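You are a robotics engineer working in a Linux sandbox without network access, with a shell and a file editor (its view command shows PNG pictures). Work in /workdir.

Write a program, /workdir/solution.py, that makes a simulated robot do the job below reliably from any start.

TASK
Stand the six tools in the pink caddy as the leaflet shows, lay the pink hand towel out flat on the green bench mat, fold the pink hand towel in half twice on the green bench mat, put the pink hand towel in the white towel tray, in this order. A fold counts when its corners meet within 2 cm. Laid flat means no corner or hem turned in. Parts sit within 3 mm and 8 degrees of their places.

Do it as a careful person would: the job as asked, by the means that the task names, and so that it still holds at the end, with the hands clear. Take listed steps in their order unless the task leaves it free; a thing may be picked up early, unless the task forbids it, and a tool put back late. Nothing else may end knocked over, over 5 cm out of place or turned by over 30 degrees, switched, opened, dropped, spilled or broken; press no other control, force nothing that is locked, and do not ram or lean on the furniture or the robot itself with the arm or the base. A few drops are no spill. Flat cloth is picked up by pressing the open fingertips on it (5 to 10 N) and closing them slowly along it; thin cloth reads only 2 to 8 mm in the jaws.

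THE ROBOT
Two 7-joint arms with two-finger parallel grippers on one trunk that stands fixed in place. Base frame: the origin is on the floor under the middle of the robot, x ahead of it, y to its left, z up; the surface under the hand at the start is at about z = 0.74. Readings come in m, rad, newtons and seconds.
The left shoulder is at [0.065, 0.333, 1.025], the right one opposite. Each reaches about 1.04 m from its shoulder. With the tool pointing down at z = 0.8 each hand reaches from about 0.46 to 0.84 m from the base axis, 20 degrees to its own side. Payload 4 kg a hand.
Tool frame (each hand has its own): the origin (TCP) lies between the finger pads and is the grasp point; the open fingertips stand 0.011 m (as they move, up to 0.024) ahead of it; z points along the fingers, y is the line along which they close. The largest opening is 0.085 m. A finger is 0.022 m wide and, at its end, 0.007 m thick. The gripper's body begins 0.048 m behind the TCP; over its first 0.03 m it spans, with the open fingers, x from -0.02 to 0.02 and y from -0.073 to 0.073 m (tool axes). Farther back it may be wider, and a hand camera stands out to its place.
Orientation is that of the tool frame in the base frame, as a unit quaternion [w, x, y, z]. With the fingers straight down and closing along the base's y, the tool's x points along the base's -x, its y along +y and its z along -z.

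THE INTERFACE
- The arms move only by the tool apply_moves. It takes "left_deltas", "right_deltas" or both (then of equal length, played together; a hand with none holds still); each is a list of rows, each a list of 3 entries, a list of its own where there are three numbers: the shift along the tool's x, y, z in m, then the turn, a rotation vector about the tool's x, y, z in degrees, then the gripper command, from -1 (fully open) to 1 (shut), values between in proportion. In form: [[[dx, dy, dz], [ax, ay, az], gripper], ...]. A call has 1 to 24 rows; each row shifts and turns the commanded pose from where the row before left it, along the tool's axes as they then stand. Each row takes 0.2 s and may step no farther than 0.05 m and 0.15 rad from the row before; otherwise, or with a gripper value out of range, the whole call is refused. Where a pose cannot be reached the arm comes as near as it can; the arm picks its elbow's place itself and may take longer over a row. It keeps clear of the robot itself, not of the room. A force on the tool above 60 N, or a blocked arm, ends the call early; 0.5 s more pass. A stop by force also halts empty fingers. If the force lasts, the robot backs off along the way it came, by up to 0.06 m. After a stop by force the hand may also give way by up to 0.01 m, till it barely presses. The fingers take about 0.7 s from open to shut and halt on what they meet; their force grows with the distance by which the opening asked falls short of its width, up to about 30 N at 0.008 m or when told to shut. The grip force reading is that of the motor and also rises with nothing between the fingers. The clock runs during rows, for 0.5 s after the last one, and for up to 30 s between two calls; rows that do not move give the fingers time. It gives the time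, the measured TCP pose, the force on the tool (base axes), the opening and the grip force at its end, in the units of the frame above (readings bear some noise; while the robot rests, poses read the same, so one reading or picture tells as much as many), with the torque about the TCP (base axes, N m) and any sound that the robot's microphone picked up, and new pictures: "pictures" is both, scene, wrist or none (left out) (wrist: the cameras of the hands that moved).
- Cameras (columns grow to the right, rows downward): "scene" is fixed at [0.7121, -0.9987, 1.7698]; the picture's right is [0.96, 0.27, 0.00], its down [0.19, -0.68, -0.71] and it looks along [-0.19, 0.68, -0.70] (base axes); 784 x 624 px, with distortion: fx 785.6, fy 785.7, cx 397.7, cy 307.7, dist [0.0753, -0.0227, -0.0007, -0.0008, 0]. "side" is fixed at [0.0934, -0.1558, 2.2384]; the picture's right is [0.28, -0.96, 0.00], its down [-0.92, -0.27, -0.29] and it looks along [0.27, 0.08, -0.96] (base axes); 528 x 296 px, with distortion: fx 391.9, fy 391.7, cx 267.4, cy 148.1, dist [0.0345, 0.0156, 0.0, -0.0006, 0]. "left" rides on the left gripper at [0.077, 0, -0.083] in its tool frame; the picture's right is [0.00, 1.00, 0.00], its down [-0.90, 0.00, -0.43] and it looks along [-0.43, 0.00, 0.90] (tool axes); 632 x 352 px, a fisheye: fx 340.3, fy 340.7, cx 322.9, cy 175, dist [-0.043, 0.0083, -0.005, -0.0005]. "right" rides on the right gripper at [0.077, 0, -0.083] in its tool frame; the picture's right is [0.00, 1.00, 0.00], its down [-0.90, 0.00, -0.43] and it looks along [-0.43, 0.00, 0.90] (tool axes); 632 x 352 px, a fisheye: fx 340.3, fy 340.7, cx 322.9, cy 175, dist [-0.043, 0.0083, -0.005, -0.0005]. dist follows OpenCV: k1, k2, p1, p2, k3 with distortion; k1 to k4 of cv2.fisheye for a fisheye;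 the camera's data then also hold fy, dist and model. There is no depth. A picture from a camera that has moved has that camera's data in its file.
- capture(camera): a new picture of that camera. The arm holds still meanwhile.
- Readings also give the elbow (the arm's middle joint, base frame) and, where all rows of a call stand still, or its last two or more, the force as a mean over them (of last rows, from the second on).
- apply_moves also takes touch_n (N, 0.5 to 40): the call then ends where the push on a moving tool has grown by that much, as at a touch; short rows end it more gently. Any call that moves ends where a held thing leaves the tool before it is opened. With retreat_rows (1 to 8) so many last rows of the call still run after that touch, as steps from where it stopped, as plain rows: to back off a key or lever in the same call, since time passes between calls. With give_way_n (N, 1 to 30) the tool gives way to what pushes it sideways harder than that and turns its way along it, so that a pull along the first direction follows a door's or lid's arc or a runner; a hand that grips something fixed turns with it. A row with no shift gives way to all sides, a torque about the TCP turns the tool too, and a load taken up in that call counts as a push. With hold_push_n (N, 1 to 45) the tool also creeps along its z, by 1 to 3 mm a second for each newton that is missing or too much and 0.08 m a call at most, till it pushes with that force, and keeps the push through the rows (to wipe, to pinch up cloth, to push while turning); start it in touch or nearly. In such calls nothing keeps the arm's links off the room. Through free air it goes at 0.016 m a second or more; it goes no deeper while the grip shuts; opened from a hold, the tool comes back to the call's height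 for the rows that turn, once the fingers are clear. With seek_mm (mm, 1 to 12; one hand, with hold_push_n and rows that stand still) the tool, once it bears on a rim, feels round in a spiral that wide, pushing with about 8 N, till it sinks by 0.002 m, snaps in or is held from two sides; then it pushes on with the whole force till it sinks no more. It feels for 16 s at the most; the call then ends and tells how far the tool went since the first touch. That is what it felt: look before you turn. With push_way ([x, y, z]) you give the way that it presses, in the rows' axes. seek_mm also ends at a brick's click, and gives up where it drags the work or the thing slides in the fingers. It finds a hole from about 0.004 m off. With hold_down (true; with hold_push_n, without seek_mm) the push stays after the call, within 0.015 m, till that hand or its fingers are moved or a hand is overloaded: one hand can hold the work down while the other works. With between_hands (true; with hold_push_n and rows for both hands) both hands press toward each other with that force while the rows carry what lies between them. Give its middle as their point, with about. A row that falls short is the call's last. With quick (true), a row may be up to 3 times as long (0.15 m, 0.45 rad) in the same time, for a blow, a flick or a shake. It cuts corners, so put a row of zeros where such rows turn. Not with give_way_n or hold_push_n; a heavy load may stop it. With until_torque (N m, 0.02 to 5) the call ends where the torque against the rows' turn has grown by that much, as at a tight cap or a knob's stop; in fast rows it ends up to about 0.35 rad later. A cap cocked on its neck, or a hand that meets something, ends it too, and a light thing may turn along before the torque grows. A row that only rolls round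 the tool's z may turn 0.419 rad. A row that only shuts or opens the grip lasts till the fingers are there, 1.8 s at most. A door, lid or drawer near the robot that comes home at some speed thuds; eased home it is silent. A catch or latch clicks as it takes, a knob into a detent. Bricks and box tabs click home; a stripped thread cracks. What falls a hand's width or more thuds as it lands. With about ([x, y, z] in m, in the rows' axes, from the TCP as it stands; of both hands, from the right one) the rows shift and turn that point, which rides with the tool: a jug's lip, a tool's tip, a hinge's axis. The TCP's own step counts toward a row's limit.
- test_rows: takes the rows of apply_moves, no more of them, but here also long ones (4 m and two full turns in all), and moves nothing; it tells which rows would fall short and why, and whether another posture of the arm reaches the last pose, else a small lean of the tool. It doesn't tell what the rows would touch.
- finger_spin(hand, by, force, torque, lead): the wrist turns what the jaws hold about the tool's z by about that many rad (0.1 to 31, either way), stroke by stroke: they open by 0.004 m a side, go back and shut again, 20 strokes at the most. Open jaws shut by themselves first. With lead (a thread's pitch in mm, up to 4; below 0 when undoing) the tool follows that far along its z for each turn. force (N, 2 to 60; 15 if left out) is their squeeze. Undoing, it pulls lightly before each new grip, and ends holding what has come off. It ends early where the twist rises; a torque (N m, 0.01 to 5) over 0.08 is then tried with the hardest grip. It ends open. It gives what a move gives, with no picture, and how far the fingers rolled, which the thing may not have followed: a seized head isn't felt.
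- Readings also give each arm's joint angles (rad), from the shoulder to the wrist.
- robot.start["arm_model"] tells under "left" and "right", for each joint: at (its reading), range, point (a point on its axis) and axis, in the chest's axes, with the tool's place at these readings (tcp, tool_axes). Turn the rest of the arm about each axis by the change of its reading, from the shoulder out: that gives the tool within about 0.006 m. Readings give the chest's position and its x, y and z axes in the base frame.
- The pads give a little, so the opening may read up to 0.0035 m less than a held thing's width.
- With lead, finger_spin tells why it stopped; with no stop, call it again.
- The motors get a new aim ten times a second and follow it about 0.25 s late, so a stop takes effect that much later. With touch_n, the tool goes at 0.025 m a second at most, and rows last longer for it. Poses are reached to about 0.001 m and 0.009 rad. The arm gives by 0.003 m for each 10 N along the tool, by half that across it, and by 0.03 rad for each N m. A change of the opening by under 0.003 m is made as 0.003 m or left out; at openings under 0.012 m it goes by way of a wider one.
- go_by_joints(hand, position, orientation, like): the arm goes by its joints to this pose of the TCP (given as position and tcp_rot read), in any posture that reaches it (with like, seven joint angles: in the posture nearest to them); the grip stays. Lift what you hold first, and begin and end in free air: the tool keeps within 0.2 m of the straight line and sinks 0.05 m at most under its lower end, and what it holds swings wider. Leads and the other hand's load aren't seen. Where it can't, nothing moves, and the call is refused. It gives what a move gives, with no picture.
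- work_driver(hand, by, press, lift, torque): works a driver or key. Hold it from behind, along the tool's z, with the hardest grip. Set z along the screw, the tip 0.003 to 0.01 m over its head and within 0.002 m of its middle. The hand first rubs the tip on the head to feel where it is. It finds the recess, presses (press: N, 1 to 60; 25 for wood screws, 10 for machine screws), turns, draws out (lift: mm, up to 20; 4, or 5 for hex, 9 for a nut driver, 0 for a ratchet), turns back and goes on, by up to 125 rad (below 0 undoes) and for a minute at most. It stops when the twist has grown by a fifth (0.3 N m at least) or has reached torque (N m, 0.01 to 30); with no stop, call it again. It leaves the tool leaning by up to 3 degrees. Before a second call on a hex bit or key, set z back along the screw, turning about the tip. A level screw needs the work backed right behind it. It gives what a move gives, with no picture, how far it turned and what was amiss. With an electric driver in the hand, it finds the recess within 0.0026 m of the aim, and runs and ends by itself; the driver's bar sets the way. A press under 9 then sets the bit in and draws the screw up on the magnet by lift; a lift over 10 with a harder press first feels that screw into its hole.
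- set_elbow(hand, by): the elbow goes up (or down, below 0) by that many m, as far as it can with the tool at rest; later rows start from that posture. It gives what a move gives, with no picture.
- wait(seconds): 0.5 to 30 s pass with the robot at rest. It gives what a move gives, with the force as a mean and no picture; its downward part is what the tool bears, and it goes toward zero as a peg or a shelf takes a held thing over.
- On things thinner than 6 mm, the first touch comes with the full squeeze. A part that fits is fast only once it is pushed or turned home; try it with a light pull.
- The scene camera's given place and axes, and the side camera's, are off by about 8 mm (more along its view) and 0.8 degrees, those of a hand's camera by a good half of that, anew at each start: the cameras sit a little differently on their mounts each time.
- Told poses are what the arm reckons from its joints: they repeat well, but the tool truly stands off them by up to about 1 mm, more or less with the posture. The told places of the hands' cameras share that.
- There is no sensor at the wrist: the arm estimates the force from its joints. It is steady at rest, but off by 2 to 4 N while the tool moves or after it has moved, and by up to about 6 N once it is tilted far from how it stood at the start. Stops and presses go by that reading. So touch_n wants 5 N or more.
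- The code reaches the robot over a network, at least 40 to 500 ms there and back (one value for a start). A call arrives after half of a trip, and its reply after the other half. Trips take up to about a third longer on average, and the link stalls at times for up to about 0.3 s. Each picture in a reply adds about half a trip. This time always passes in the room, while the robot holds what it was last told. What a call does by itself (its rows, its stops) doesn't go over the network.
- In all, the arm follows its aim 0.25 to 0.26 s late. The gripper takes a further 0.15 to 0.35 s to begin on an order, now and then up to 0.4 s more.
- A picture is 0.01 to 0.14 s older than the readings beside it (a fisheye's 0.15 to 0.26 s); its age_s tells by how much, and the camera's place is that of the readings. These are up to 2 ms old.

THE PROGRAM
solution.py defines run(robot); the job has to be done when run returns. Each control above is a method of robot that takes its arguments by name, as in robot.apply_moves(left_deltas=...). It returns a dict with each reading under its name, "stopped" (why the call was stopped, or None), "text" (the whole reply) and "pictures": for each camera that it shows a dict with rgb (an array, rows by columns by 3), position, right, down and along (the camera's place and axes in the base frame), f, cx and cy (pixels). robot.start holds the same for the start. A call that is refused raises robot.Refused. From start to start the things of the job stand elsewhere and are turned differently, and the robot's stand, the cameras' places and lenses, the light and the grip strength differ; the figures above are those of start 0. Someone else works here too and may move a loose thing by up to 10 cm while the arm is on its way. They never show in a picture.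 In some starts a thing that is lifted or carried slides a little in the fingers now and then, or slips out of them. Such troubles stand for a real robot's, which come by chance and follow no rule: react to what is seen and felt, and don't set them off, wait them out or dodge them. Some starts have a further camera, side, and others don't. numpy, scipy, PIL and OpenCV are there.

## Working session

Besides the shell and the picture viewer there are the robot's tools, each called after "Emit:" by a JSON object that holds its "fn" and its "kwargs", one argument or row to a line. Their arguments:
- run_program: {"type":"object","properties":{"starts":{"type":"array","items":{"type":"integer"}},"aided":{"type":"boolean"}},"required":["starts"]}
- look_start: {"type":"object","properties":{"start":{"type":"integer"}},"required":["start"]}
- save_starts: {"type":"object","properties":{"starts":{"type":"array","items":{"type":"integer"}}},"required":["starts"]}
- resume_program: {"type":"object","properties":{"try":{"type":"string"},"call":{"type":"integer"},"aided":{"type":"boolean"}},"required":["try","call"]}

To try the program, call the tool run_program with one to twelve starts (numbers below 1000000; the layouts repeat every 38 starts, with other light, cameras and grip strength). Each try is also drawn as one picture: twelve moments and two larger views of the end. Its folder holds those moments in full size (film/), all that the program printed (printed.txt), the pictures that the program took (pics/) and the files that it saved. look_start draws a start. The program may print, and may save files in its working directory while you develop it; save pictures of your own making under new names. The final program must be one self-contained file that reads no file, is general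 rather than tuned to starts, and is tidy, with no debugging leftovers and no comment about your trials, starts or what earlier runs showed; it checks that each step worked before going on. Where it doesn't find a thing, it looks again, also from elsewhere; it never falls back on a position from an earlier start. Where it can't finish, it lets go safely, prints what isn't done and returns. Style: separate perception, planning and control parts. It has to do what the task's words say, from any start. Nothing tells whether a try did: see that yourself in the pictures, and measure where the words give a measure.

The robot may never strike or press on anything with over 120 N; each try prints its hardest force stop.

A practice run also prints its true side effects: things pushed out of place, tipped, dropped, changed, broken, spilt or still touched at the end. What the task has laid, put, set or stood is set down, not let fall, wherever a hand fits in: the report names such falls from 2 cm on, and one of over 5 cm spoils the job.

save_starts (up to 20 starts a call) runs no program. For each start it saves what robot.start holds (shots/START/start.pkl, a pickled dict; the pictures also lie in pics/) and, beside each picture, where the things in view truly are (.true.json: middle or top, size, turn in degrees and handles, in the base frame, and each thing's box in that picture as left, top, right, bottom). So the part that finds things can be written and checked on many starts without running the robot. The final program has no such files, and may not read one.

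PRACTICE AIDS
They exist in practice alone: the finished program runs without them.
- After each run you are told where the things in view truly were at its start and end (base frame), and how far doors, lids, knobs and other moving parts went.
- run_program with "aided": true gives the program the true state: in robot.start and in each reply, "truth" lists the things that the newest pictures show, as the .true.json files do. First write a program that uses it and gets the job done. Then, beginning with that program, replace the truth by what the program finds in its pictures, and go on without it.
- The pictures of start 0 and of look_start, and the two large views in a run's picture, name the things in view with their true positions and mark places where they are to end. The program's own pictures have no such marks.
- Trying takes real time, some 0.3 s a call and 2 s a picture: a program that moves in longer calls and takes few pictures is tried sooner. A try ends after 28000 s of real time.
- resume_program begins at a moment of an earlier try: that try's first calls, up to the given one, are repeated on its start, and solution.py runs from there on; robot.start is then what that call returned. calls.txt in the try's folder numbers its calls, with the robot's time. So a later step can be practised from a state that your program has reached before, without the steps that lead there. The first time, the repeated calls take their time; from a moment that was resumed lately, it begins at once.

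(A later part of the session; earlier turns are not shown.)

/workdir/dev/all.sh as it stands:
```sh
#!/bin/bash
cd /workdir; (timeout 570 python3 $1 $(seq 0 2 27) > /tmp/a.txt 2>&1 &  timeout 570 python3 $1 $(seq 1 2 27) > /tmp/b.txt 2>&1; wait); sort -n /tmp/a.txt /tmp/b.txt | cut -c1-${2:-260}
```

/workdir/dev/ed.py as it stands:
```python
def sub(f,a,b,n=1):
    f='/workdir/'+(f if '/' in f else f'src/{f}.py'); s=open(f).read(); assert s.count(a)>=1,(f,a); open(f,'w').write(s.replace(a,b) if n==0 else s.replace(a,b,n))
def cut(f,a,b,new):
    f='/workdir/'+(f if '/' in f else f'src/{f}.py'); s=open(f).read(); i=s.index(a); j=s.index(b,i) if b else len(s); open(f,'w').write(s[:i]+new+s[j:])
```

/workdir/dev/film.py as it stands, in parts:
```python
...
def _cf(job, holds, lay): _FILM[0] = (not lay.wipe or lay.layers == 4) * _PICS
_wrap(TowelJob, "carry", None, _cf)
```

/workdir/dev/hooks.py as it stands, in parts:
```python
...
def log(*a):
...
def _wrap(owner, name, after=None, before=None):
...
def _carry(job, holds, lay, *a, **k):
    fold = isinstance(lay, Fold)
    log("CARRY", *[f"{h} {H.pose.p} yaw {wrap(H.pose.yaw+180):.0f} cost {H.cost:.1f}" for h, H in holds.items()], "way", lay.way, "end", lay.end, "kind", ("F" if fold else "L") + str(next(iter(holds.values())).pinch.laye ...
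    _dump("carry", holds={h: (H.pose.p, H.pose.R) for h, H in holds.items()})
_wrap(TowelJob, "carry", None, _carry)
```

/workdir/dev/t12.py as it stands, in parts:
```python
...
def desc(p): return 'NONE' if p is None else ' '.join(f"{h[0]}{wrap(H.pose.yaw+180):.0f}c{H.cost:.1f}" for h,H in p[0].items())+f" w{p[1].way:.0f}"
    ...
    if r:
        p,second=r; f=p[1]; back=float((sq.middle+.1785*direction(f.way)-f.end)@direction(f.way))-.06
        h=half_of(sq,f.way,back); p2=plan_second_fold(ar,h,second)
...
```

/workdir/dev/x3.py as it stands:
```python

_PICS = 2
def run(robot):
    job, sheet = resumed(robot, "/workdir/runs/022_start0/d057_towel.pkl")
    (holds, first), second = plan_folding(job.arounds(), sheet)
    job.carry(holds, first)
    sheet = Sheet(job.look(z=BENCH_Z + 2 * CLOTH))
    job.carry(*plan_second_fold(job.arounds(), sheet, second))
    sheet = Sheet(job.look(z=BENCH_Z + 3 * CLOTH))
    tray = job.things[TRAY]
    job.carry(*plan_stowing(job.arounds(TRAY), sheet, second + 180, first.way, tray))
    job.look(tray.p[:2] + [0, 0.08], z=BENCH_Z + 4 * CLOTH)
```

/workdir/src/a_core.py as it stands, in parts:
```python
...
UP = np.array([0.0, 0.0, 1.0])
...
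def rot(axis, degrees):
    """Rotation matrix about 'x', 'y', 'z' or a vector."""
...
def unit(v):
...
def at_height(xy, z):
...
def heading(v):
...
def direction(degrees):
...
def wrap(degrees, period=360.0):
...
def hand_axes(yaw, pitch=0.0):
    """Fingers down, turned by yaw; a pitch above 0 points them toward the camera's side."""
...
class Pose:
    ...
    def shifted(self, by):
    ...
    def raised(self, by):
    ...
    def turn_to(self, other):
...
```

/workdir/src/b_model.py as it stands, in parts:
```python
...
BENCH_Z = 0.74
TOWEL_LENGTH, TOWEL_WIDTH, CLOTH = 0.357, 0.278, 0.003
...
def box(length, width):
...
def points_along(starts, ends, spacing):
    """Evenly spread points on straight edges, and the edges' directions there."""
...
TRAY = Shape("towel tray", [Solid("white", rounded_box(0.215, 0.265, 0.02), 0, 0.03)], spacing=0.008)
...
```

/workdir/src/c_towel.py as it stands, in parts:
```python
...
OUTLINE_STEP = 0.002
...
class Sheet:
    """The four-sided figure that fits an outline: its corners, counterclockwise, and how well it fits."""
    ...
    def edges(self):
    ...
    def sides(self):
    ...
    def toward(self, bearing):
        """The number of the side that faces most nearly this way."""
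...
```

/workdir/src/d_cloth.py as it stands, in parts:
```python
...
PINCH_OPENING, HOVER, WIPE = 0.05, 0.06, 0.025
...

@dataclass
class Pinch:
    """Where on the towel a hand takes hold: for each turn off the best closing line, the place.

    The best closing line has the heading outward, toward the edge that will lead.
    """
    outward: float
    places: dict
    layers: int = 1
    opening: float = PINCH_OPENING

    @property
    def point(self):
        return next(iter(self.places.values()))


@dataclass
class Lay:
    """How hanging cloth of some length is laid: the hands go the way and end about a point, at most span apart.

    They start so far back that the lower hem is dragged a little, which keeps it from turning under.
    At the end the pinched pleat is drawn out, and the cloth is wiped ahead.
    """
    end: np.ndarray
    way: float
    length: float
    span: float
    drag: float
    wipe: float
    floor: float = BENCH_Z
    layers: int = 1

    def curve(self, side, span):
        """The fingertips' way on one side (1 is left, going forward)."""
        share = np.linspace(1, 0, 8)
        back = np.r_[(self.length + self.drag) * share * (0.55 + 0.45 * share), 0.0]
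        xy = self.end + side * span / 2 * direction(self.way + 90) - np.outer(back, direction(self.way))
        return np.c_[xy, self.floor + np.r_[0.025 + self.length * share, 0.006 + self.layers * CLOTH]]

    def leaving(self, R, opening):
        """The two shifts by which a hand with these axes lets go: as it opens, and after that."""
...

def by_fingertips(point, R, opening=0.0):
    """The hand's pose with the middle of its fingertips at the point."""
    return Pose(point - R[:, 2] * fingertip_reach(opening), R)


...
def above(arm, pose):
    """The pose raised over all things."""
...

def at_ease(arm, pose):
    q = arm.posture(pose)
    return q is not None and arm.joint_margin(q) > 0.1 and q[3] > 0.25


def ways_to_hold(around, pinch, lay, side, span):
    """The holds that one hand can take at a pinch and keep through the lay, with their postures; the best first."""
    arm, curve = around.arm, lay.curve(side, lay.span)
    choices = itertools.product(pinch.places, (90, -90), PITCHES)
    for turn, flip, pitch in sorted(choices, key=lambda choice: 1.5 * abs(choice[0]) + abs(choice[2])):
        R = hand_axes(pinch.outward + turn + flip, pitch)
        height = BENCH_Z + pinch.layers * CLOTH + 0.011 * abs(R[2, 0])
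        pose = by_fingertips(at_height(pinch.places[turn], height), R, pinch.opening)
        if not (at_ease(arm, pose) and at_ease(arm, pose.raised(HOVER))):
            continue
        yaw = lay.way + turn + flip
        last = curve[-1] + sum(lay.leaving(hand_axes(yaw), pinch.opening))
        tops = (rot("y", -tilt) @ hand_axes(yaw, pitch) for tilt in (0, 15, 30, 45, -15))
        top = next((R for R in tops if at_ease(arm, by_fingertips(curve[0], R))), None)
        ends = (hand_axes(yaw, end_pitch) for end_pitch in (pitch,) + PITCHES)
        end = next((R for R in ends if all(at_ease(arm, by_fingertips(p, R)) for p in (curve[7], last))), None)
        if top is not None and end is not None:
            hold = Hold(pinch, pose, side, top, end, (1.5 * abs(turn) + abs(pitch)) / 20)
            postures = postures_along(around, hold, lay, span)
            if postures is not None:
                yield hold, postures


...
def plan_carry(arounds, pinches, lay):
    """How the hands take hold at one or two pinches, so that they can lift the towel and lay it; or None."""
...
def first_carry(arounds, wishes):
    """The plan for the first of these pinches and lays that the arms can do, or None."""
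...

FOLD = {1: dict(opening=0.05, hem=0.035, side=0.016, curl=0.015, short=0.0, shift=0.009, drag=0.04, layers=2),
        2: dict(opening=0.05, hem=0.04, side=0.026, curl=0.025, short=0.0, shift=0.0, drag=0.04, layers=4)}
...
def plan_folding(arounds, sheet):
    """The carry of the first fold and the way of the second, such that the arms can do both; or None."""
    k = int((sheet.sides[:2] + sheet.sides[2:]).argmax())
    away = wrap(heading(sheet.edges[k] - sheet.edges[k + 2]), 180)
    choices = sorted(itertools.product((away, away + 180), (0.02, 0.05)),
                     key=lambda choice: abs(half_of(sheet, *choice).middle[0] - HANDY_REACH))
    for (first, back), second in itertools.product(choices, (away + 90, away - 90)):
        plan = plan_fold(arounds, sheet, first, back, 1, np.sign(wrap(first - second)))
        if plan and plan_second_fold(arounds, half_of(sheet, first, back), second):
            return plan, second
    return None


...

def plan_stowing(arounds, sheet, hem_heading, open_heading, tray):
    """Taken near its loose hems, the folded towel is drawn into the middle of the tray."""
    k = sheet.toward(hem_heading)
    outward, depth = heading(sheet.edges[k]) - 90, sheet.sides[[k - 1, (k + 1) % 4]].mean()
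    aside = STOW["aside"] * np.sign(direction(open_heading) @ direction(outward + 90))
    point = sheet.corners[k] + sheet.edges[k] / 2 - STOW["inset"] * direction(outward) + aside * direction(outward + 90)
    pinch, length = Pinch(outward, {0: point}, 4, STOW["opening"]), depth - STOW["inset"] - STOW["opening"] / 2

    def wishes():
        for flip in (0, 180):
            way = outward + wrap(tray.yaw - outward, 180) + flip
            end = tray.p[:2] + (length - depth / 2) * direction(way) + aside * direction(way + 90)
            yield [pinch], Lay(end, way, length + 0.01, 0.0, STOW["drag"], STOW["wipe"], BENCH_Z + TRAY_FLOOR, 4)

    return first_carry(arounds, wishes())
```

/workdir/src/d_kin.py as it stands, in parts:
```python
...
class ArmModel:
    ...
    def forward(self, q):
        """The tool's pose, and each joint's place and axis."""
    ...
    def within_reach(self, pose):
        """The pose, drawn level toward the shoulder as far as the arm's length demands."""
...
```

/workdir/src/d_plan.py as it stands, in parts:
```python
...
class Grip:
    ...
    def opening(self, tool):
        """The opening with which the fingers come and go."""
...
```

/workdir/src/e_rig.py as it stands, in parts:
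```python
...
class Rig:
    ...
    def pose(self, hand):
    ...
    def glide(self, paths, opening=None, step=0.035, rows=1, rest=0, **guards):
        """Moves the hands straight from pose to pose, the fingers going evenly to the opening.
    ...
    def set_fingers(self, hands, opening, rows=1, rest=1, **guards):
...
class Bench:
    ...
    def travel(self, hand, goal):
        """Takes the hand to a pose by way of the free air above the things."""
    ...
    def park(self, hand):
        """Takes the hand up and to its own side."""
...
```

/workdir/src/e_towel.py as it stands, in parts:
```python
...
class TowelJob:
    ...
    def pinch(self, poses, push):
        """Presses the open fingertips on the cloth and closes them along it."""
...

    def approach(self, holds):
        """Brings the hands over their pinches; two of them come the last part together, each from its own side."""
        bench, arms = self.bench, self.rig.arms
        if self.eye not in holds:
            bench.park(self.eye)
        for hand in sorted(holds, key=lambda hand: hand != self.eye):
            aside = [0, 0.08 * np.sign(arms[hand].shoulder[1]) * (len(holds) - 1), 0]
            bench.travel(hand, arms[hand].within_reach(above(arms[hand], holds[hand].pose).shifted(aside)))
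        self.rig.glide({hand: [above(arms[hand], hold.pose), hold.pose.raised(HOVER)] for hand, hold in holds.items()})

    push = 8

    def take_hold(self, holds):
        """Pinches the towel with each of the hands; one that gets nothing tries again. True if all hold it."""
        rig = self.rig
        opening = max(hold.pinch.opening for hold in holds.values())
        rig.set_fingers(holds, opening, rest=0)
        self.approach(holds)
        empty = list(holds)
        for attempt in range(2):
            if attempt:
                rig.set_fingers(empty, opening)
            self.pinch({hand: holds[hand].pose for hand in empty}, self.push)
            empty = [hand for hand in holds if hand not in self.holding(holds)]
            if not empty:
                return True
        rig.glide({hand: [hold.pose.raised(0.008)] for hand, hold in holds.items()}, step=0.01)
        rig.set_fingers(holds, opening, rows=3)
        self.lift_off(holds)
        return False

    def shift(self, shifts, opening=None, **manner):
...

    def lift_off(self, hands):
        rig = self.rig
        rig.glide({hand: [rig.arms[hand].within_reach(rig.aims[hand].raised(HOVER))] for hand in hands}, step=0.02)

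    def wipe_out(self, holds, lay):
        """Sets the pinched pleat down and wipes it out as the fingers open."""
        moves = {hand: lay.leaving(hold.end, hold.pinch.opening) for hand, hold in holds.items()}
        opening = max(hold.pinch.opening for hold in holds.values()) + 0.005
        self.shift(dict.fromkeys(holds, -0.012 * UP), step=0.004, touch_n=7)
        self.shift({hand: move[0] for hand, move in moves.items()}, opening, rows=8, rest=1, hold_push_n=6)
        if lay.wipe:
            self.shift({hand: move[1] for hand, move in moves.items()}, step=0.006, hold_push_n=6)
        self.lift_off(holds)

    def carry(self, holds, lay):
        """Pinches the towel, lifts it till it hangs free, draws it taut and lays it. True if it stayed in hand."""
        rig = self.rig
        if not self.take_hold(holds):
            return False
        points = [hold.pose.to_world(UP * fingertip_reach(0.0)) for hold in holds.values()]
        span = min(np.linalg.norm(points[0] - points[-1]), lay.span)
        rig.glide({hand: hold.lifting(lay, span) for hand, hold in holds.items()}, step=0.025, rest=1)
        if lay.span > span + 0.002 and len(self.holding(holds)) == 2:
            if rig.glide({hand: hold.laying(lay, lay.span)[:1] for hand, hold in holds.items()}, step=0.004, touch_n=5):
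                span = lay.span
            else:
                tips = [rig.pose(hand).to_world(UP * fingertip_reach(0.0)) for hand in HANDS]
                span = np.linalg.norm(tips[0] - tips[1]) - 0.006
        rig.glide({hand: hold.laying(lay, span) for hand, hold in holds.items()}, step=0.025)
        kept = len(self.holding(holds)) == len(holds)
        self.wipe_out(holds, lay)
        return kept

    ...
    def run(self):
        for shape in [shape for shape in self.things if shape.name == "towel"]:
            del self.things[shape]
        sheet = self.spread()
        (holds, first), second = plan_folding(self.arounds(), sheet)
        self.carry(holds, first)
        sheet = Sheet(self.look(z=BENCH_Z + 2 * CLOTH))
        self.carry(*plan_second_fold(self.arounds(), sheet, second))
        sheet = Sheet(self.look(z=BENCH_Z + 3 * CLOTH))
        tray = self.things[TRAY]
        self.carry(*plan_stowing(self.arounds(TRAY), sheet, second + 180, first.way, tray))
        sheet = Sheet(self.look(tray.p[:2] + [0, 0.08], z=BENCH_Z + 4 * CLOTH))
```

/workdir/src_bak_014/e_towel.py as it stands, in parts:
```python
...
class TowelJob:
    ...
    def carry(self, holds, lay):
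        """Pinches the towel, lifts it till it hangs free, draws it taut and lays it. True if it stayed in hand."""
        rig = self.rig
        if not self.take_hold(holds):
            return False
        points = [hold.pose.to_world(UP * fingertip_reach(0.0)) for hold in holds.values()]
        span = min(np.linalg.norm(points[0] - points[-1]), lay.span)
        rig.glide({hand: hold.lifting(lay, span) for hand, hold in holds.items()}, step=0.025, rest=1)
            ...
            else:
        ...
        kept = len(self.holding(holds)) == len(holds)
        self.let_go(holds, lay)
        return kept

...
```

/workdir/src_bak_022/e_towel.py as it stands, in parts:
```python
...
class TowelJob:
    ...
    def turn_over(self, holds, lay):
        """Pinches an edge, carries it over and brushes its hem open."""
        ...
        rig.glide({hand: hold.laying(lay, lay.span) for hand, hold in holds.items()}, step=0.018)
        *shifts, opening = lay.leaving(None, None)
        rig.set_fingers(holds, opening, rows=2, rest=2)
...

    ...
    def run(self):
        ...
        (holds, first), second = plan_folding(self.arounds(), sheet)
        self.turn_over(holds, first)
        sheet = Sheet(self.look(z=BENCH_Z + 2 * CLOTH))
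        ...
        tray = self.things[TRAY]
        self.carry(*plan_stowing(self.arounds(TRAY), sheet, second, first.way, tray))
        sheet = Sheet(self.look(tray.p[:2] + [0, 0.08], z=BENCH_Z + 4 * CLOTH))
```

```bash
cd /workdir && cp -r src src_bak_drape && cp src_bak_022/*.py src/ && python - <<'E'
exec(open('dev/ed.py').read())
cut('d_cloth','@dataclass\nclass Lay','def by_fingertips','''@dataclass
class Lay:
    """How hanging cloth of some length is laid: the hands go the way and end about a point, at most span apart.

    They start so far back that the lower hem is dragged a little, which keeps it from turning under.
    At the end the pinched pleat is wiped out, and the cloth so much farther ahead; with no wipe it stays as a crease.
    """
    end: np.ndarray
    way: float
    length: float
    span: float
    drag: float
    wipe: float = None
    floor: float = BENCH_Z
    layers: int = 1

    def curve(self, side, span):
        """The fingertips' way on one side (1 is left, going forward)."""
        share = np.linspace(1, 0, 8)
        back = np.r_[(self.length + self.drag) * share * (0.55 + 0.45 * share), 0.0]
        xy = self.end + side * span / 2 * direction(self.way + 90) - np.outer(back, direction(self.way))
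        return np.c_[xy, self.floor + np.r_[0.025 + self.length * share, 0.006 + self.layers * CLOTH]]

    def lifting(self, pose, top):
        halfway = pose.toward(top, 0.5)
        return [pose.raised(0.05), halfway.raised(min(0.05, 0.5 * (top.p[2] - pose.p[2]))), top]

    def leaving(self, R, opening):
        """How a hand with these axes lets go: its two shifts, and the opening."""
        ahead = at_height(direction(self.way), 0.0)
        if self.wipe is None:
            return 0.02 * ahead + 0.003 * UP, 0.015 * (ahead + UP), 0.025
        return opening / 2 * R[:, 1] * np.sign(R[:, 1] @ ahead), self.wipe * ahead, opening + 0.005


@dataclass
class Turnover:
    """How an edge is laid on the opposite one: on each side the fingertips go in an arc from a start to an end.

    There they open a little and brush the pinched hem forward, so that it falls open.
    """
    starts: dict
    ends: dict
    way: float
    height: float
    brush: float
    wipe = None

    @property
    def span(self):
        return np.linalg.norm(self.starts[1] - self.starts[-1])

    def curve(self, side, span):
        start, end = self.starts[side], self.ends[side]
        angle = np.radians(np.linspace(0, 180, 9))
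        height = np.linspace(0.012, self.height, 9) + 0.375 * np.linalg.norm(end - start) * np.sin(angle)
        return np.c_[start + np.outer((1 - np.cos(angle)) / 2, end - start), BENCH_Z + height]

    def lifting(self, pose, top):
        return [top]

    def leaving(self, R, opening):
        ahead = at_height(direction(self.way), 0.0)
        return self.brush * ahead, 0.015 * (ahead + UP), 0.025


''')
sub('d_cloth','''def at_ease(''','''def aside(arm, pose):
    """The pose raised over all things, and toward the arm's own side."""
    return arm.within_reach(above(arm, pose).shifted([0, 0.08 * np.sign(arm.shoulder[1]), 0]))


def at_ease(''')
cut('d_cloth','FOLD = {1:','def plan_stowing','''FOLD = {1: dict(opening=0.05, side=0.019, skew=11, back=0.007),
        2: dict(opening=0.05, hem=0.04, side=0.026, short=0.038, height=0.04, brush=0.04)}


def plan_first_fold(arounds, sheet, way, place, leftward):
    """Taken by the middles of its long edges, the towel hangs folded in half, and is laid so; or None.

    The pinches are askew, which shifts the upper half a little to the left or right. The second fold
    pushes that half out by twice as much, so that all four corners end together.
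    """
    F = FOLD[1]
    right_front, left_front, left_back, right_back = np.roll(sheet.corners, -sheet.toward(way), axis=0)
    left, right = (left_front + left_back) / 2, (right_front + right_back) / 2
    way, inward = heading(left - right) - 90, F["side"] * unit(right - left)
    points = np.array([left + inward, right - inward]) - F["back"] * direction(way)
    length = TOWEL_LENGTH / 2 - F["opening"] / 2
    lay = Lay(place + (length - TOWEL_LENGTH / 4) * direction(way), way, length, np.linalg.norm(points[0] - points[1]), 0.05, layers=3)
    return plan_carry(arounds, [Pinch(way, {leftward * F["skew"]: point}, 1, F["opening"]) for point in points], lay)


def plan_turnover(arounds, sheet, way, draw):
    """The carry that draws the towel back and turns its rear edge over on the one that faces the way; or None."""
    F = FOLD[2]
    right_front, left_front, left_back, right_back = np.roll(sheet.corners, -sheet.toward(way), axis=0)
    ahead, left = unit(right_front + left_front - left_back - right_back), unit(left_back - right_back)
    points = {1: left_back - F["side"] * left + F["hem"] * ahead, -1: right_back + F["side"] * left + F["hem"] * ahead}
    middle = (left_front + right_front) / 2 - (F["hem"] + F["opening"] / 2 + F["short"] + draw) * ahead
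    span, across = np.linalg.norm(points[1] - points[-1]), unit(left_front - right_front)
    lay = Turnover({side: point - draw * ahead for side, point in points.items()},
                   {side: middle + side * span / 2 * across for side in points}, heading(ahead), F["height"], F["brush"])
    return plan_carry(arounds, [Pinch(lay.way, {0: point}, 2, F["opening"]) for point in points.values()], lay)


def plan_second_fold(arounds, sheet, way):
    return next(filter(None, (plan_turnover(arounds, sheet, way, draw) for draw in (0.0, 0.04, 0.08))), None)


def sheet_at(middle, turn, length, width):
    corners = at_height(box(length, width), 0.0) @ rot("z", turn).T
    return Sheet(middle + points_along(corners, np.roll(corners, -1, axis=0), OUTLINE_STEP)[0][:, :2])


def plan_folding(arounds, sheet):
    """The carry of the first fold and the way of the second, such that the arms can do both; or None."""
    k = int((sheet.sides[:2] + sheet.sides[2:]).argmax())
    away = wrap(heading(sheet.edges[k] - sheet.edges[k + 2]), 180)
    places = sorted((sheet.middle + shift * direction(away) for shift in np.arange(-0.12, 0.09, 0.03)),
                    key=lambda place: abs(place[0] - HANDY_REACH))
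    for place, second in itertools.product(places[:4], (away - 90, away + 90)):
        if plan_second_fold(arounds, sheet_at(place, away, TOWEL_LENGTH / 2, TOWEL_WIDTH + 0.01), second):
            for first in (away + 180, away):
                plan = plan_first_fold(arounds, sheet, first, place, np.sign(wrap(second - first)))
                if plan:
                    return plan, second
    return None


HANDY_REACH = 0.5
STOW = dict(opening=0.07, inset=0.045, wipe=0.0, drag=0.05, aside=0.0)


''')
sub('d_cloth','    aside = STOW','    off = STOW'); sub('d_cloth','+ aside * direction','+ off * direction',0)
cut('e_towel','    def approach','    push = 8','''    def approach(self, holds):
        """Brings the hands over their pinches; two of them come the last part together, each from its own side."""
        bench, arms = self.bench, self.rig.arms
        if self.eye not in holds:
            bench.park(self.eye)
        for hand in sorted(holds, key=lambda hand: hand != self.eye):
            bench.travel(hand, (aside if len(holds) == 2 else above)(arms[hand], holds[hand].pose))
        self.rig.glide({hand: [above(arms[hand], hold.pose), hold.pose.raised(HOVER)] for hand, hold in holds.items()})

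''')
cut('e_towel','    def lift_off','    def carry','''    def lift_off(self, hands):
        """Takes the hands up from the cloth; two of them then part."""
        rig = self.rig
        rig.glide({hand: [rig.arms[hand].within_reach(rig.aims[hand].raised(HOVER))] for hand in hands}, step=0.02)
        if len(hands) == 2:
            rig.glide({hand: [place(rig.arms[hand], rig.aims[hand]) for place in (above, aside)] for hand in hands})

    def let_go(self, holds, lay):
        """Wipes the pinched pleat out as the fingers open, or else tips it forward."""
        moves = {hand: lay.leaving(hold.end, hold.pinch.opening) for hand, hold in holds.items()}
        first, second, openings = ({hand: move[k] for hand, move in moves.items()} for k in range(3))
        if lay.wipe is None:
            self.rig.set_fingers(holds, max(openings.values()), rows=2, rest=2)
            self.shift(first, step=0.008)
            self.shift(second, step=0.008)
        else:
            self.shift(dict.fromkeys(holds, -0.012 * UP), step=0.004, touch_n=7)
            self.shift(first, max(openings.values()), rows=8, rest=1, hold_push_n=6)
            if lay.wipe:
                self.shift(second, step=0.006, hold_push_n=6)
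        self.lift_off(holds)

''')
sub('e_towel','self.wipe_out(holds, lay)','self.let_go(holds, lay)')
cut('e_towel','        *shifts, opening = lay.leaving(None','        return True\n\n    def spread','        self.let_go(holds, lay)\n')
sub('e_towel','self.turn_over(holds, first)','self.carry(holds, first)')
sub('e_towel','sheet, second, first.way, tray','sheet, second + 180, first.way, tray')
sub('dev/hooks.py','fold = isinstance(lay, Fold)','fold = lay.wipe is None')
sub('dev/hooks.py','"end", lay.end,','"end", getattr(lay, "end", 0),')
sub('dev/hooks.py','_wrap(TowelJob, "carry", None, _carry)','_wrap(TowelJob, "carry", None, _carry); _wrap(TowelJob, "turn_over", None, _carry)')
sub('dev/film.py','_wrap(TowelJob, "carry", None, _cf)','_wrap(TowelJob, "carry", None, _cf); _wrap(TowelJob, "turn_over", None, _cf)')
sub('dev/x3.py','job.carry(*plan_second','job.turn_over(*plan_second')
cut('dev/t12.py','        p,second=r','    print(s','''        p,second=r; f=p[1]; mid=f.end-(f.length-.089)*direction(f.way)
        h=sheet_at(mid,f.way,.178,.288); p2=plan_second_fold(ar,h,second); dr=float((np.mean([x.pinch.point for x in p2[0].values()],0)-(p2[1].starts[1]+p2[1].starts[-1])/2)@direction(second)) if p2 else 0
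        out=[desc(p)+' x%.2f'%mid[0],desc(p2)+' d%.2f'%dr,desc(plan_stowing(at,sheet_at(mid+(.07-dr)*direction(second),second,.14,.178),second+180,p[1].way,W[TRAY]))]
''')
E
dev/build.sh && time dev/all.sh dev/t12.py; dev/build.sh hooks film res x3
```

```text
2247 solution.py
0 [ 0.49 -0.07] r-79c0.8 l-79c0.8 w-180 x0.50 | l0c0.0 r0c1.2 w-90 d0.00 | r-180c0.0 w-280 4s
1 [ 0.64 -0.12] r-79c0.8 l-79c0.8 w-180 x0.50 | l0c0.0 r0c1.2 w-90 d0.00 | r180c0.0 w70 4s
2 [ 0.64 -0.02] r-79c0.8 l-79c0.8 w-180 x0.50 | l0c0.0 r0c1.2 w-90 d0.00 | r180c0.0 w86 4s
3 [ 0.64 -0.12] r-79c0.8 l-79c0.8 w-180 x0.50 | l-180c0.0 r0c1.2 w-90 d0.00 | r180c0.0 w65 4s
4 [0.54 0.03] r-79c0.8 l-79c0.8 w-180 x0.49 | r180c0.0 l-0c0.6 w-90 d0.00 | r180c0.0 w82 3s
5 [ 0.69 -0.07] r-79c0.8 l-79c0.8 w-180 x0.55 | l-180c0.0 r0c1.2 w-90 d0.00 | r180c0.0 w89 4s
6 [ 0.64 -0.12] r-79c0.8 l-79c0.8 w-180 x0.50 | r0c0.0 l0c1.2 w-90 d0.00 | r180c0.0 w89 4s
7 [0.64 0.08] r-79c0.8 l-79c0.8 w-180 x0.50 | r180c0.0 l-0c0.6 w-90 d0.00 | r180c0.0 w82 4s
8 [ 0.54 -0.02] r-79c0.8 l-79c0.8 w-180 x0.49 | l0c0.0 r0c1.2 w-90 d0.00 | r180c0.0 w112 3s
9 [0.64 0.08] r-79c0.8 l-79c0.8 w-180 x0.50 | r180c0.0 l-0c0.6 w-90 d0.00 | r180c0.0 w89 3s
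10 [ 0.54 -0.02] r-79c0.8 l-79c0.8 w-180 x0.49 | l0c0.0 r0c1.2 w-90 d0.00 | r180c0.0 w100 4s
11 [ 0.59 -0.07] r-82c0.8 l-82c0.8 w-183 x0.51 | r-3c0.0 l-3c1.2 w-93 d0.00 | r177c0.0 w67 4s
12 [0.54 0.18] r-101c0.8 l-101c0.8 w-180 x0.49 | r180c1.2 l180c0.0 w90 d0.00 | r0c0.0 w-83 6s
13 [ 0.59 -0.07] r-82c0.8 l-82c0.8 w-183 x0.51 | r177c0.0 l-3c0.6 w-93 d0.00 | r177c0.0 w118 4s
14 [ 0.54 -0.02] r-79c0.8 l-79c0.8 w-180 x0.49 | l0c0.0 r0c1.2 w-90 d0.00 | r180c0.0 w102 4s
15 [ 0.69 -0.07] r-79c0.8 l-79c0.8 w-180 x0.55 | r180c0.0 l-0c1.2 w-90 d0.00 | r180c0.0 w113 4s
16 [0.59 0.03] r-79c0.8 l-79c0.8 w-180 x0.51 | l0c0.0 r0c1.2 w-90 d0.00 | r180c0.0 w102 3s
17 [ 0.64 -0.02] r-79c0.8 l-79c0.8 w-180 x0.50 | l0c0.0 r0c1.2 w-90 d0.00 | r180c0.0 w77 3s
18 [ 0.64 -0.07] r-76c0.8 l-76c0.8 w-177 x0.50 | l3c0.0 r3c1.2 w-87 d0.00 | r-177c0.0 w-242 4s
19 [ 0.59 -0.07] r-79c0.8 l-79c0.8 w-180 x0.51 | r0c0.0 l0c1.2 w-90 d0.00 | r180c0.0 w63 4s
20 [ 0.44 -0.12] r-79c0.8 l-79c0.8 w-180 x0.48 | r-0c0.0 l-0c1.2 w-90 d0.00 | r180c0.0 w118 3s
21 [0.59 0.03] r-79c0.8 l-79c0.8 w-180 x0.51 | l0c0.0 r0c1.2 w-90 d0.00 | r-180c0.0 w-295 3s
22 [ 0.64 -0.07] r-82c0.8 l-82c0.8 w-183 x0.50 | r-3c0.0 l-3c1.2 w-93 d0.00 | r177c0.0 w65 4s
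23 [0.49 0.13] r-101c0.8 l-101c0.8 w-180 x0.50 | r180c1.2 l180c0.0 w90 d0.00 | r-180c0.0 w-76 9s
24 [ 0.54 -0.12] r-79c0.8 l-79c0.8 w-180 x0.49 | l0c0.0 r0c1.2 w-90 d0.00 | r180c0.0 w96 4s
25 [ 0.54 -0.02] r-79c0.8 l-79c0.8 w-180 x0.49 | l0c0.0 r0c1.2 w-90 d0.00 | r180c0.0 w68 3s
26 [ 0.49 -0.07] r-76c0.8 l-76c0.8 w-177 x0.50 | l3c0.0 r3c1.2 w-87 d0.00 | r-177c0.0 w-298 4s
27 [0.49 0.03] r-79c0.8 l-79c0.8 w-180 x0.50 | r180c0.6 l-0c1.2 w-90 d0.00 | r180c0.0 w76 4s
2382 solution.py
real	0m59.063s
user	1m40.748s
sys	0m9.568s
```

Emit:
{"fn": "resume_program", "kwargs": {
  "try": "022_start0",
  "call": 57,
  "aided": true
}}

```text
start 0: the program ran to its end; ended at 305 s after 60 calls; force stops 0; side effects: none; picture: runs/028_start0/film.png
truly, at the start (base frame, m): manicure caddy middle [0.533, 0.343, 0.76], turned -109.0 degrees; almond oil bottle middle [0.381, 0.247, 0.784], turned -99.0 degrees; shine block middle [0.368, 0.167, 0.789], turned -99.0 degrees; glass nail file middle [0.375, 0.206, 0.806], turned -99.0 degrees; dusting brush middle [0.293, 0.296, 0.789], turned 137.0 degrees; corrector pen middle [0.39, 0.287, 0.8], turned -99.0 degrees; balm stick middle [0.395, 0.327, 0.781], turned -99.0 degrees; pink hand towel middle [0.462, -0.126, 0.759], its own corners [[0.44, -0.096, 0.743], [0.394, -0.217, 0.743], [0.635, -0.175, 0.743], [0.504, 0.025, 0.745]], 44% lying open; green bench mat top [0.488, -0.07, 0.74], turned -90.0 degrees; towel tray top [0.527, -0.32, 0.744], turned -100.0 degrees; left manicure caddy parts board middle [0.385, 0.267, 0.752], turned -99.0 degrees; white towel tray middle [0.527, -0.32, 0.755], turned -100.0 degrees
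truly, at the end (base frame, m): manicure caddy middle [0.533, 0.343, 0.76], turned -109.0 degrees; almond oil bottle middle [0.381, 0.247, 0.784], turned -99.0 degrees; shine block middle [0.368, 0.167, 0.789], turned -99.0 degrees; glass nail file middle [0.375, 0.206, 0.806], turned -99.0 degrees; dusting brush middle [0.293, 0.296, 0.789], turned 137.0 degrees; corrector pen middle [0.39, 0.287, 0.8], turned -99.0 degrees; balm stick middle [0.395, 0.327, 0.781], turned -99.0 degrees; pink hand towel middle [0.52, -0.334, 0.76], its own corners [[0.578, -0.404, 0.761], [0.574, -0.331, 0.747], [0.573, -0.416, 0.747], [0.569, -0.417, 0.752]], 24% lying open; green bench mat top [0.488, -0.07, 0.74], turned -90.0 degrees; towel tray top [0.527, -0.32, 0.744], turned -100.0 degrees; white towel tray middle [0.527, -0.32, 0.755], turned -100.0 degrees
```

```bash
cd /workdir && grep "TOWEL\|CARRY\|SHEET\|SETB\|stopped" runs/028_start0/log.txt | cut -c1-220; python dev/sc.py 0.5 -0.15 028_start0; cp view/v.png view/a.png; python dev/tf.py 3 028_start0; python - <<'E'
import cv2,numpy as np
a=cv2.imread('/workdir/view/a.png')[:440,:1320]; b=cv2.imread('/workdir/view/v.png')[:260,:900]; b=cv2.resize(b,(1320,381)); cv2.imwrite('/workdir/view/v.png',np.vstack([a,b]))
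E
```

```text
 169.2     2 CARRY right [ 0.4768 -0.1442  0.7634] yaw -79 cost 0.8 left [0.4749 0.0941 0.7634] yaw -79 cost 0.8 way -179.533746251494 end [ 0.4346 -0.0254] kind F1
 196.5    48 TOWEL hang [[641, 119, 763], [600, -155, 759], [643, -169, 777], [658, 105, 779]] sides [277, 49, 274, 27] diag [288, 267] open 0.13 top 0.932
 200.3    62 TOWEL laid [[564, 126, 743], [583, -153, 743], [576, -165, 753], [561, 111, 754]] sides [280, 17, 276, 19] diag [291, 265] open 0.47 top 0.774
 219.2    88 TOWEL look [[566, 126, 743], [582, -153, 743], [565, -167, 751], [563, 110, 754]] sides [279, 23, 277, 20] diag [293, 264] open 0.52 top 0.759
 219.2    88 SHEET [[400, 112], [408, -162], [582, -165], [573, 128]] sides [274. 174. 293. 174.] dent 13.8 blunt [ 0.  5. 17.  8.] area 0.495
 219.2    89 CARRY left [0.5485 0.0853 0.7664] yaw -178 cost 0.0 right [0.4186 0.0743 0.7691] yaw 2 cost 1.2 way -88.20346583887286 end 0 kind F2
 240.9   128 TOWEL hang [[567, 104, 743], [585, -132, 743], [572, -143, 751], [563, 89, 749]] sides [237, 19, 232, 17] diag [247, 222] open 0.46 top 0.77
 244.9   146 TOWEL laid [[571, -48, 765], [586, -131, 743], [572, -142, 752], [568, -59, 779]] sides [87, 20, 87, 18] diag [95, 82] open 0.28 top 0.798
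 263.1   175 TOWEL look [[572, -136, 762], [586, -131, 743], [572, -142, 750], [570, -145, 756]] sides [24, 19, 7, 11] diag [13, 25] open 0.28 top 0.78
 263.1   175 SHEET [[401, -2], [393, -143], [582, -142], [578, 6]] sides [141. 189. 148. 176.] dent 10.4 blunt [ 3. 11. 13.  3.] area 0.263
 263.1   175 CARRY right [ 0.4915 -0.0427  0.7678] yaw -177 cost 0.0 way -280.50000000007947 end [ 0.5256 -0.3251] kind L4
 289.1   246 TOWEL hang [[570, -494, 783], [584, -408, 750], [579, -427, 767], [571, -474, 759]] sides [93, 26, 48, 31] diag [69, 68] open 0.16 top 0.873
 291.7   264 TOWEL laid [[571, -410, 776], [576, -337, 747], [569, -418, 747], [560, -422, 758]] sides [79, 81, 15, 24] diag [30, 87] open 0.18 top 0.796
 293.4   270   #54 apply 4 {'touch_n': 7} | r [0.5275, -0.3248, 0.7844] e=[0. 0. 0.] [0. 0. 0.] F=[0.9, 1.6, 3.0] w=0.0163 gf=25.3 stopped in row 4 (right hand): the force on the tool changed 
 304.5   296 TOWEL look [[578, -404, 761], [574, -331, 747], [573, -416, 747], [569, -417, 752]] sides [74, 85, 6, 18] diag [19, 86] open 0.24 top 0.787
 304.5   296 SHEET [[420, -381], [581, -414], [636, -305], [454, -245]] sides [165. 122. 191. 140.] dent 7.9 blunt [ 6. 10.  9.  7.] area 0.229
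```

View /workdir/view/v.png

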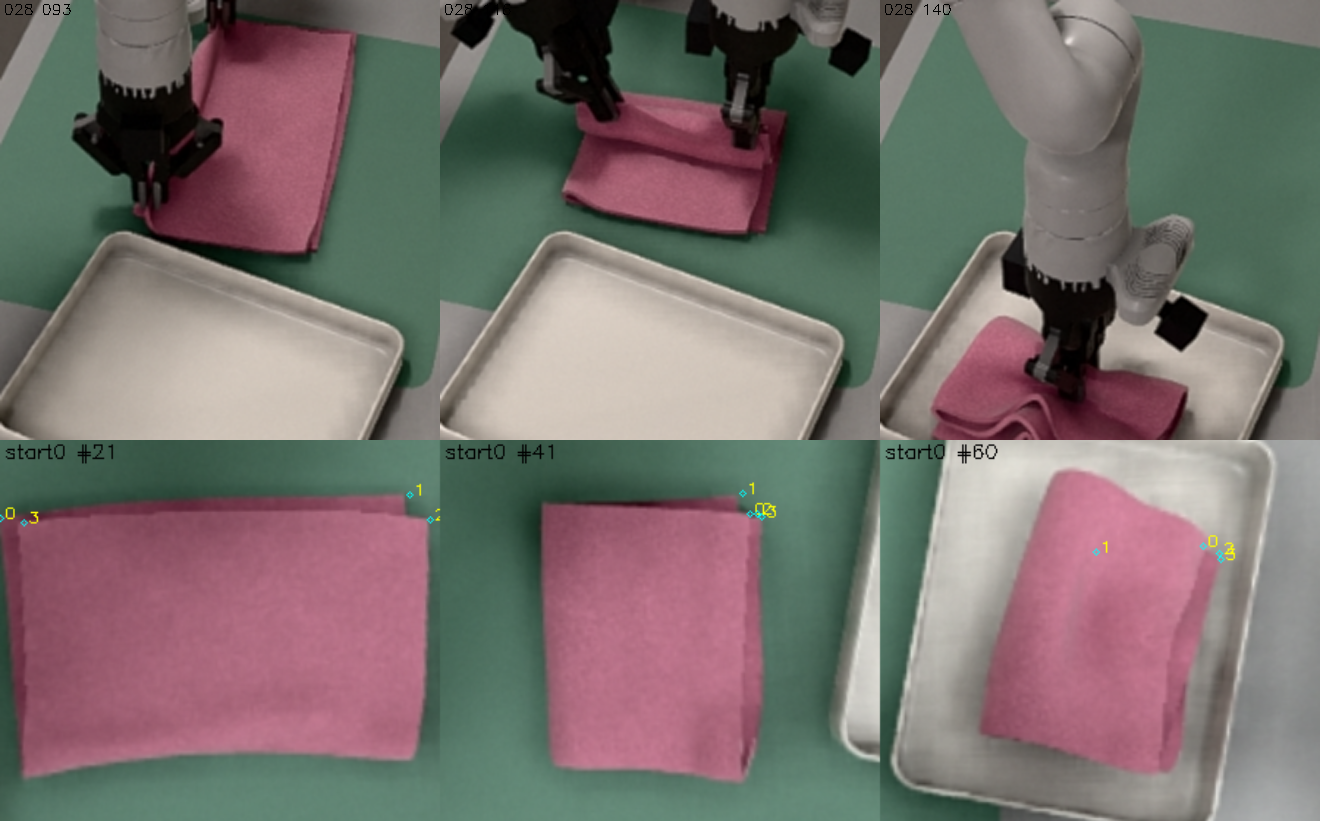

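```bash
cd /workdir && grep -n "TRAY" src/b_model.py && python - <<'E'
exec(open('dev/ed.py').read())
sub('d_cloth','''    opening: float = PINCH_OPENING
''','''    opening: float = PINCH_OPENING
    skew: float = 0.0
''')
sub('d_cloth','hand_axes(pinch.outward + turn + flip, pitch)','hand_axes(pinch.outward + pinch.skew + turn + flip, pitch)')
sub('d_cloth','Pinch(way, {leftward * F["skew"]: point}, 1, F["opening"])','Pinch(way, {0: point}, 1, F["opening"], leftward * F["skew"])')
sub('d_cloth','skew=11, back=0.007','skew=8, back=0.005')
sub('d_cloth','''        if self.wipe is None:
            return 0.02 * ahead + 0.003 * UP, 0.015 * (ahead + UP), 0.025
        return opening / 2 * R[:, 1] * np.sign(R[:, 1] @ ahead), self.wipe * ahead, opening + 0.005
''','''        after = 0.02 * UP if self.wipe is None else self.wipe * ahead
        return opening / 2 * R[:, 1] * np.sign(R[:, 1] @ ahead), after, opening + 0.005


class Stowing(Lay):
    """How the folded towel is drawn into the tray, so low that the rim sweeps its trailing corners back."""

    def curve(self, side, span):
        back = [0.17, 0.14, 0.11, 0.08, 0.058, 0.035, 0.015, 0.0, 0.0]
        height = np.array([0.09, 0.085, 0.08, 0.072, 0.056, 0.04, 0.034, 0.03, 0.026])
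        return np.c_[self.end - np.outer(back, direction(self.way)), BENCH_Z + height]

    def lifting(self, pose, top):
        return [pose.raised(0.03), pose.toward(top, 0.5).raised(0.04 * np.linalg.norm(pose.turn_to(top))), top]
''')
sub('d_cloth','(away - 90, away + 90))','(away + 90, away - 90))')
cut('d_cloth','def plan_stowing',None,'''def plan_stowing(arounds, sheet, crease_heading, tray):
    """Taken near its last crease, the folded towel is drawn into the middle of the tray."""
    k = sheet.toward(crease_heading)
    outward, depth = heading(sheet.edges[k]) - 90, sheet.sides[[k - 1, (k + 1) % 4]].mean()
    point = sheet.corners[k] + sheet.edges[k] / 2 - STOW["inset"] * direction(outward)
    pinch, length = Pinch(outward, {0: point}, 4, STOW["opening"]), depth - STOW["inset"] - STOW["opening"] / 2
    nearest = outward + wrap(tray.yaw - outward, 180)
    ways = sorted((nearest, nearest + 180), key=lambda way: direction(way) @ (point - tray.p[:2]))
    return first_carry(arounds, (([pinch], Stowing(tray.p[:2] + (length - depth / 2) * direction(way), way, length, 0.0, 0.0, 0.0, layers=4))
                                 for way in ways))
''')
sub('e_towel','''        if lay.wipe is None:
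            self.rig.set_fingers(holds, max(openings.values()), rows=2, rest=2)
            self.shift(first, step=0.008)
            self.shift(second, step=0.008)
''','''        if isinstance(lay, Turnover):
            self.rig.set_fingers(holds, max(openings.values()), rows=2, rest=2)
            self.shift(first, step=0.008)
            self.shift(second, step=0.008)
        elif lay.wipe is None:
            self.rig.set_fingers(holds, 0.015, rows=1, rest=2)
            self.shift(first, max(openings.values()), rows=4, rest=2)
''')
sub('e_towel','second + 180, first.way, tray','second + 180, tray')
sub('dev/x3.py','second + 180, first.way, tray','second + 180, tray')
sub('dev/t12.py','second+180,p[1].way,W[TRAY]','second+180,W[TRAY]')
E
dev/build.sh && time dev/all.sh dev/t12.py | cut -d'|' -f2- | tr '\n' ';'; dev/build.sh hooks film res x3
cat > dev/sh3.sh <<'E'
#!/bin/bash
cd /workdir; grep "TOWEL\|CARRY\|SHEET\|SETB\|stopped" runs/$1/log.txt | cut -c14-190; python dev/sc.py $2 $3 $1; cp view/v.png view/a.png; python dev/tf.py 3 $1; python - <<'P'
import cv2,numpy as np
a=cv2.imread('/workdir/view/a.png')[:440,:1320]; b=cv2.imread('/workdir/view/v.png')[:260,:900]; b=cv2.resize(b,(1320,381)); cv2.imwrite('/workdir/view/v.png',np.vstack([a,b]))
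P
E
chmod +x dev/sh3.sh
```

```text
12:BOARD_FLOOR, CADDY_FLOOR, TRAY_FLOOR, SOCKET_DEPTH = 0.004, 0.012, 0.004, 0.028
208:TRAY = Shape("towel tray", [Solid("white", rounded_box(0.215, 0.265, 0.02), 0, 0.03)], spacing=0.008)
2257 solution.py
 r0c0.6 l180c0.0 w90 d0.00 | r0c0.0 w-100 3s; l180c1.2 r180c0.0 w90 d0.00 | r0c0.0 w-110 3s; l180c1.2 r180c0.0 w90 d0.00 | r-180c0.0 w-94 3s; NONE d0.00 | r0c0.0 w-115 6s; l180c1.2 r180c0.0 w90 d0.00 | r0c0.0 w-98 3s; l-180c0.0 r0c1.2 w-90 d0.00 | r180c0.0 w89 7s; r0c0.0 l0c1.2 w-90 d0.00 | r180c0.0 w269 7s; l180c1.2 r180c0.0 w90 d0.00 | r0c0.0 w-98 4s; l180c1.2 r180c0.0 w90 d0.00 | r-180c0.0 w-68 3s; l180c1.2 r180c0.0 w90 d0.00 | r0c0.0 w-91 3s; l180c1.2 r180c0.0 w90 d0.00 | r-180c0.0 w-80 3s; l177c1.2 r177c0.0 w87 d0.00 | r-3c0.0 w-113 4s; r180c1.2 l180c0.0 w90 d0.00 | r0c0.0 w-83 3s; l177c1.2 r177c0.0 w87 d0.00 | r177c0.0 w-62 3s; l180c1.2 r180c0.0 w90 d0.00 | r180c0.0 w-78 4s; r180c0.0 l-0c1.2 w-90 d0.00 | r180c0.0 w293 6s; l180c1.2 r180c0.0 w90 d0.00 | r-180c0.0 w-78 3s; l180c1.2 r180c0.0 w90 d0.00 | r0c0.0 w-103 3s; r3c0.6 l-177c0.0 w93 d0.00 | r-177c0.0 w-62 3s; r0c0.6 l180c0.0 w90 d0.00 | r0c0.0 w-117 3s; l180c1.2 r180c0.0 w90 d0.00 | r-180c0.0 w-62 3s; l180c1.2 r180c0.0 w90 d0.00 | r0c0.0 w-115 3s; l177c1.2 r177c0.0 w87 d0.00 | r-3c0.0 w-115 3s; r180c1.2 l180c0.0 w90 d0.00 | r-180c0.0 w-76 4s; l180c1.2 r180c0.0 w90 d0.00 | r-180c0.0 w-84 3s; l180c1.2 r180c0.0 w90 d0.00 | r0c0.0 w-112 3s; r3c0.6 l-177c0.0 w93 d0.00 | r3c0.0 w-118 3s; l180c1.2 r180c0.0 w90 d0.00 | r0c0.0 w-104 3s;2392 solution.py
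real	0m56.695s
user	1m35.935s
sys	0m8.034s
```

Emit:
{"fn": "resume_program", "kwargs": {
  "try": "022_start0",
  "call": 57,
  "aided": true
}}

```text
start 0: the program ran to its end; ended at 309 s after 59 calls; force stops 0; side effects: none; picture: runs/029_start0/film.png
truly, at the start (base frame, m): manicure caddy middle [0.533, 0.343, 0.76], turned -109.0 degrees; almond oil bottle middle [0.381, 0.247, 0.784], turned -99.0 degrees; shine block middle [0.368, 0.167, 0.789], turned -99.0 degrees; glass nail file middle [0.375, 0.206, 0.806], turned -99.0 degrees; dusting brush middle [0.293, 0.296, 0.789], turned 137.0 degrees; corrector pen middle [0.39, 0.287, 0.8], turned -99.0 degrees; balm stick middle [0.395, 0.327, 0.781], turned -99.0 degrees; pink hand towel middle [0.462, -0.126, 0.759], its own corners [[0.44, -0.096, 0.743], [0.394, -0.217, 0.743], [0.635, -0.175, 0.743], [0.504, 0.025, 0.745]], 44% lying open; green bench mat top [0.488, -0.07, 0.74], turned -90.0 degrees; towel tray top [0.527, -0.32, 0.744], turned -100.0 degrees; left manicure caddy parts board middle [0.385, 0.267, 0.752], turned -99.0 degrees; white towel tray middle [0.527, -0.32, 0.755], turned -100.0 degrees
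truly, at the end (base frame, m): manicure caddy middle [0.533, 0.343, 0.76], turned -109.0 degrees; almond oil bottle middle [0.381, 0.247, 0.784], turned -99.0 degrees; shine block middle [0.368, 0.167, 0.789], turned -99.0 degrees; glass nail file middle [0.375, 0.206, 0.806], turned -99.0 degrees; dusting brush middle [0.293, 0.296, 0.789], turned 137.0 degrees; corrector pen middle [0.39, 0.287, 0.8], turned -99.0 degrees; balm stick middle [0.395, 0.327, 0.781], turned -99.0 degrees; pink hand towel middle [0.53, -0.298, 0.761], its own corners [[0.629, -0.235, 0.748], [0.591, -0.256, 0.765], [0.592, -0.236, 0.755], [0.622, -0.268, 0.757]], 25% lying open; green bench mat top [0.488, -0.07, 0.74], turned -90.0 degrees; towel tray top [0.527, -0.32, 0.744], turned -100.0 degrees; white towel tray middle [0.527, -0.32, 0.755], turned -100.0 degrees
```

```bash
cd /workdir && dev/sh3.sh 029_start0 0.5 -0.15
```

```text
CARRY right [ 0.4748 -0.1442  0.7634] yaw -98 cost 0.0 left [0.4729 0.0941 0.7634] yaw -98 cost 0.0 way -179.533746251494 end [ 0.4346 -0.0254] kind F1
TOWEL hang [[634, 109, 756], [627, -168, 753], [642, -165, 759], [652, 109, 756]] sides [277, 16, 274, 18] diag [274, 278] open 0.1 top 0.933
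TOWEL laid [[583, 109, 743], [585, -170, 743], [592, -165, 753], [593, 111, 754]] sides [279, 13, 276, 15] diag [274, 281] open 0.48 top 0.774
TOWEL look [[583, 109, 743], [585, -170, 743], [592, -165, 753], [593, 111, 753]] sides [279, 13, 276, 14] diag [274, 281] open 0.51 top 0.761
SHEET [[414, 113], [419, -167], [597, -165], [594, 115]] sides [281. 177. 281. 180.] dent 5.3 blunt [3. 1. 7. 3.] area 0.504
CARRY right [ 0.4405 -0.1269  0.7682] yaw 1 cost 0.6 left [ 0.5701 -0.1256  0.7664] yaw -179 cost 0.0 way 90.75955032370854 end 0 kind F2
TOWEL hang [[587, 87, 743], [584, -154, 743], [592, -145, 746], [597, 88, 753]] sides [241, 12, 233, 14] diag [232, 243] open 0.43 top 0.774
TOWEL laid [[586, 84, 743], [566, -22, 769], [589, -3, 768], [596, 86, 753]] sides [111, 30, 91, 14] diag [91, 113] open 0.24 top 0.799
TOWEL look [[589, 82, 743], [565, -8, 771], [585, 15, 776], [599, 83, 753]] sides [97, 31, 73, 14] diag [75, 99] open 0.24 top 0.791
SHEET [[405, -13], [581, -44], [599, 86], [411, 109]] sides [178. 131. 190. 122.] dent 8.9 blunt [ 6. 10.  3. 11.] area 0.231
CARRY right [0.5008 0.0157 0.7678] yaw -10 cost 0.0 way -100.50000000007951 end [ 0.5301 -0.301 ] kind L4
TOWEL hang [[624, -110, 743], [620, -110, 879], [632, -95, 854], [641, -114, 757]] sides [136, 32, 99, 22] diag [112, 124] open 0.15 top 0.879
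TOWEL laid [[632, -235, 762], [572, -271, 828], [587, -255, 805], [624, -265, 756]] sides [96, 32, 62, 32] diag [65, 89] open 0.22 top 0.828
  #53 apply 4 {'touch_n': 7} | r [0.5234, -0.302, 0.7889] e=[0. 0. 0.] [0. 0. 0.] F=[0.2, -0.3, 4.2] w=0.0196 gf=26.5 stopped in row 4 (right hand): the force on the tool change
TOWEL look [[629, -235, 748], [591, -256, 765], [592, -236, 755], [622, -268, 757]] sides [47, 22, 44, 35] diag [38, 34] open 0.25 top 0.8
SHEET [[429, -330], [611, -378], [625, -230], [473, -205]] sides [188. 149. 154. 133.] dent 6.0 blunt [ 9. 10.  3.  7.] area 0.238
```

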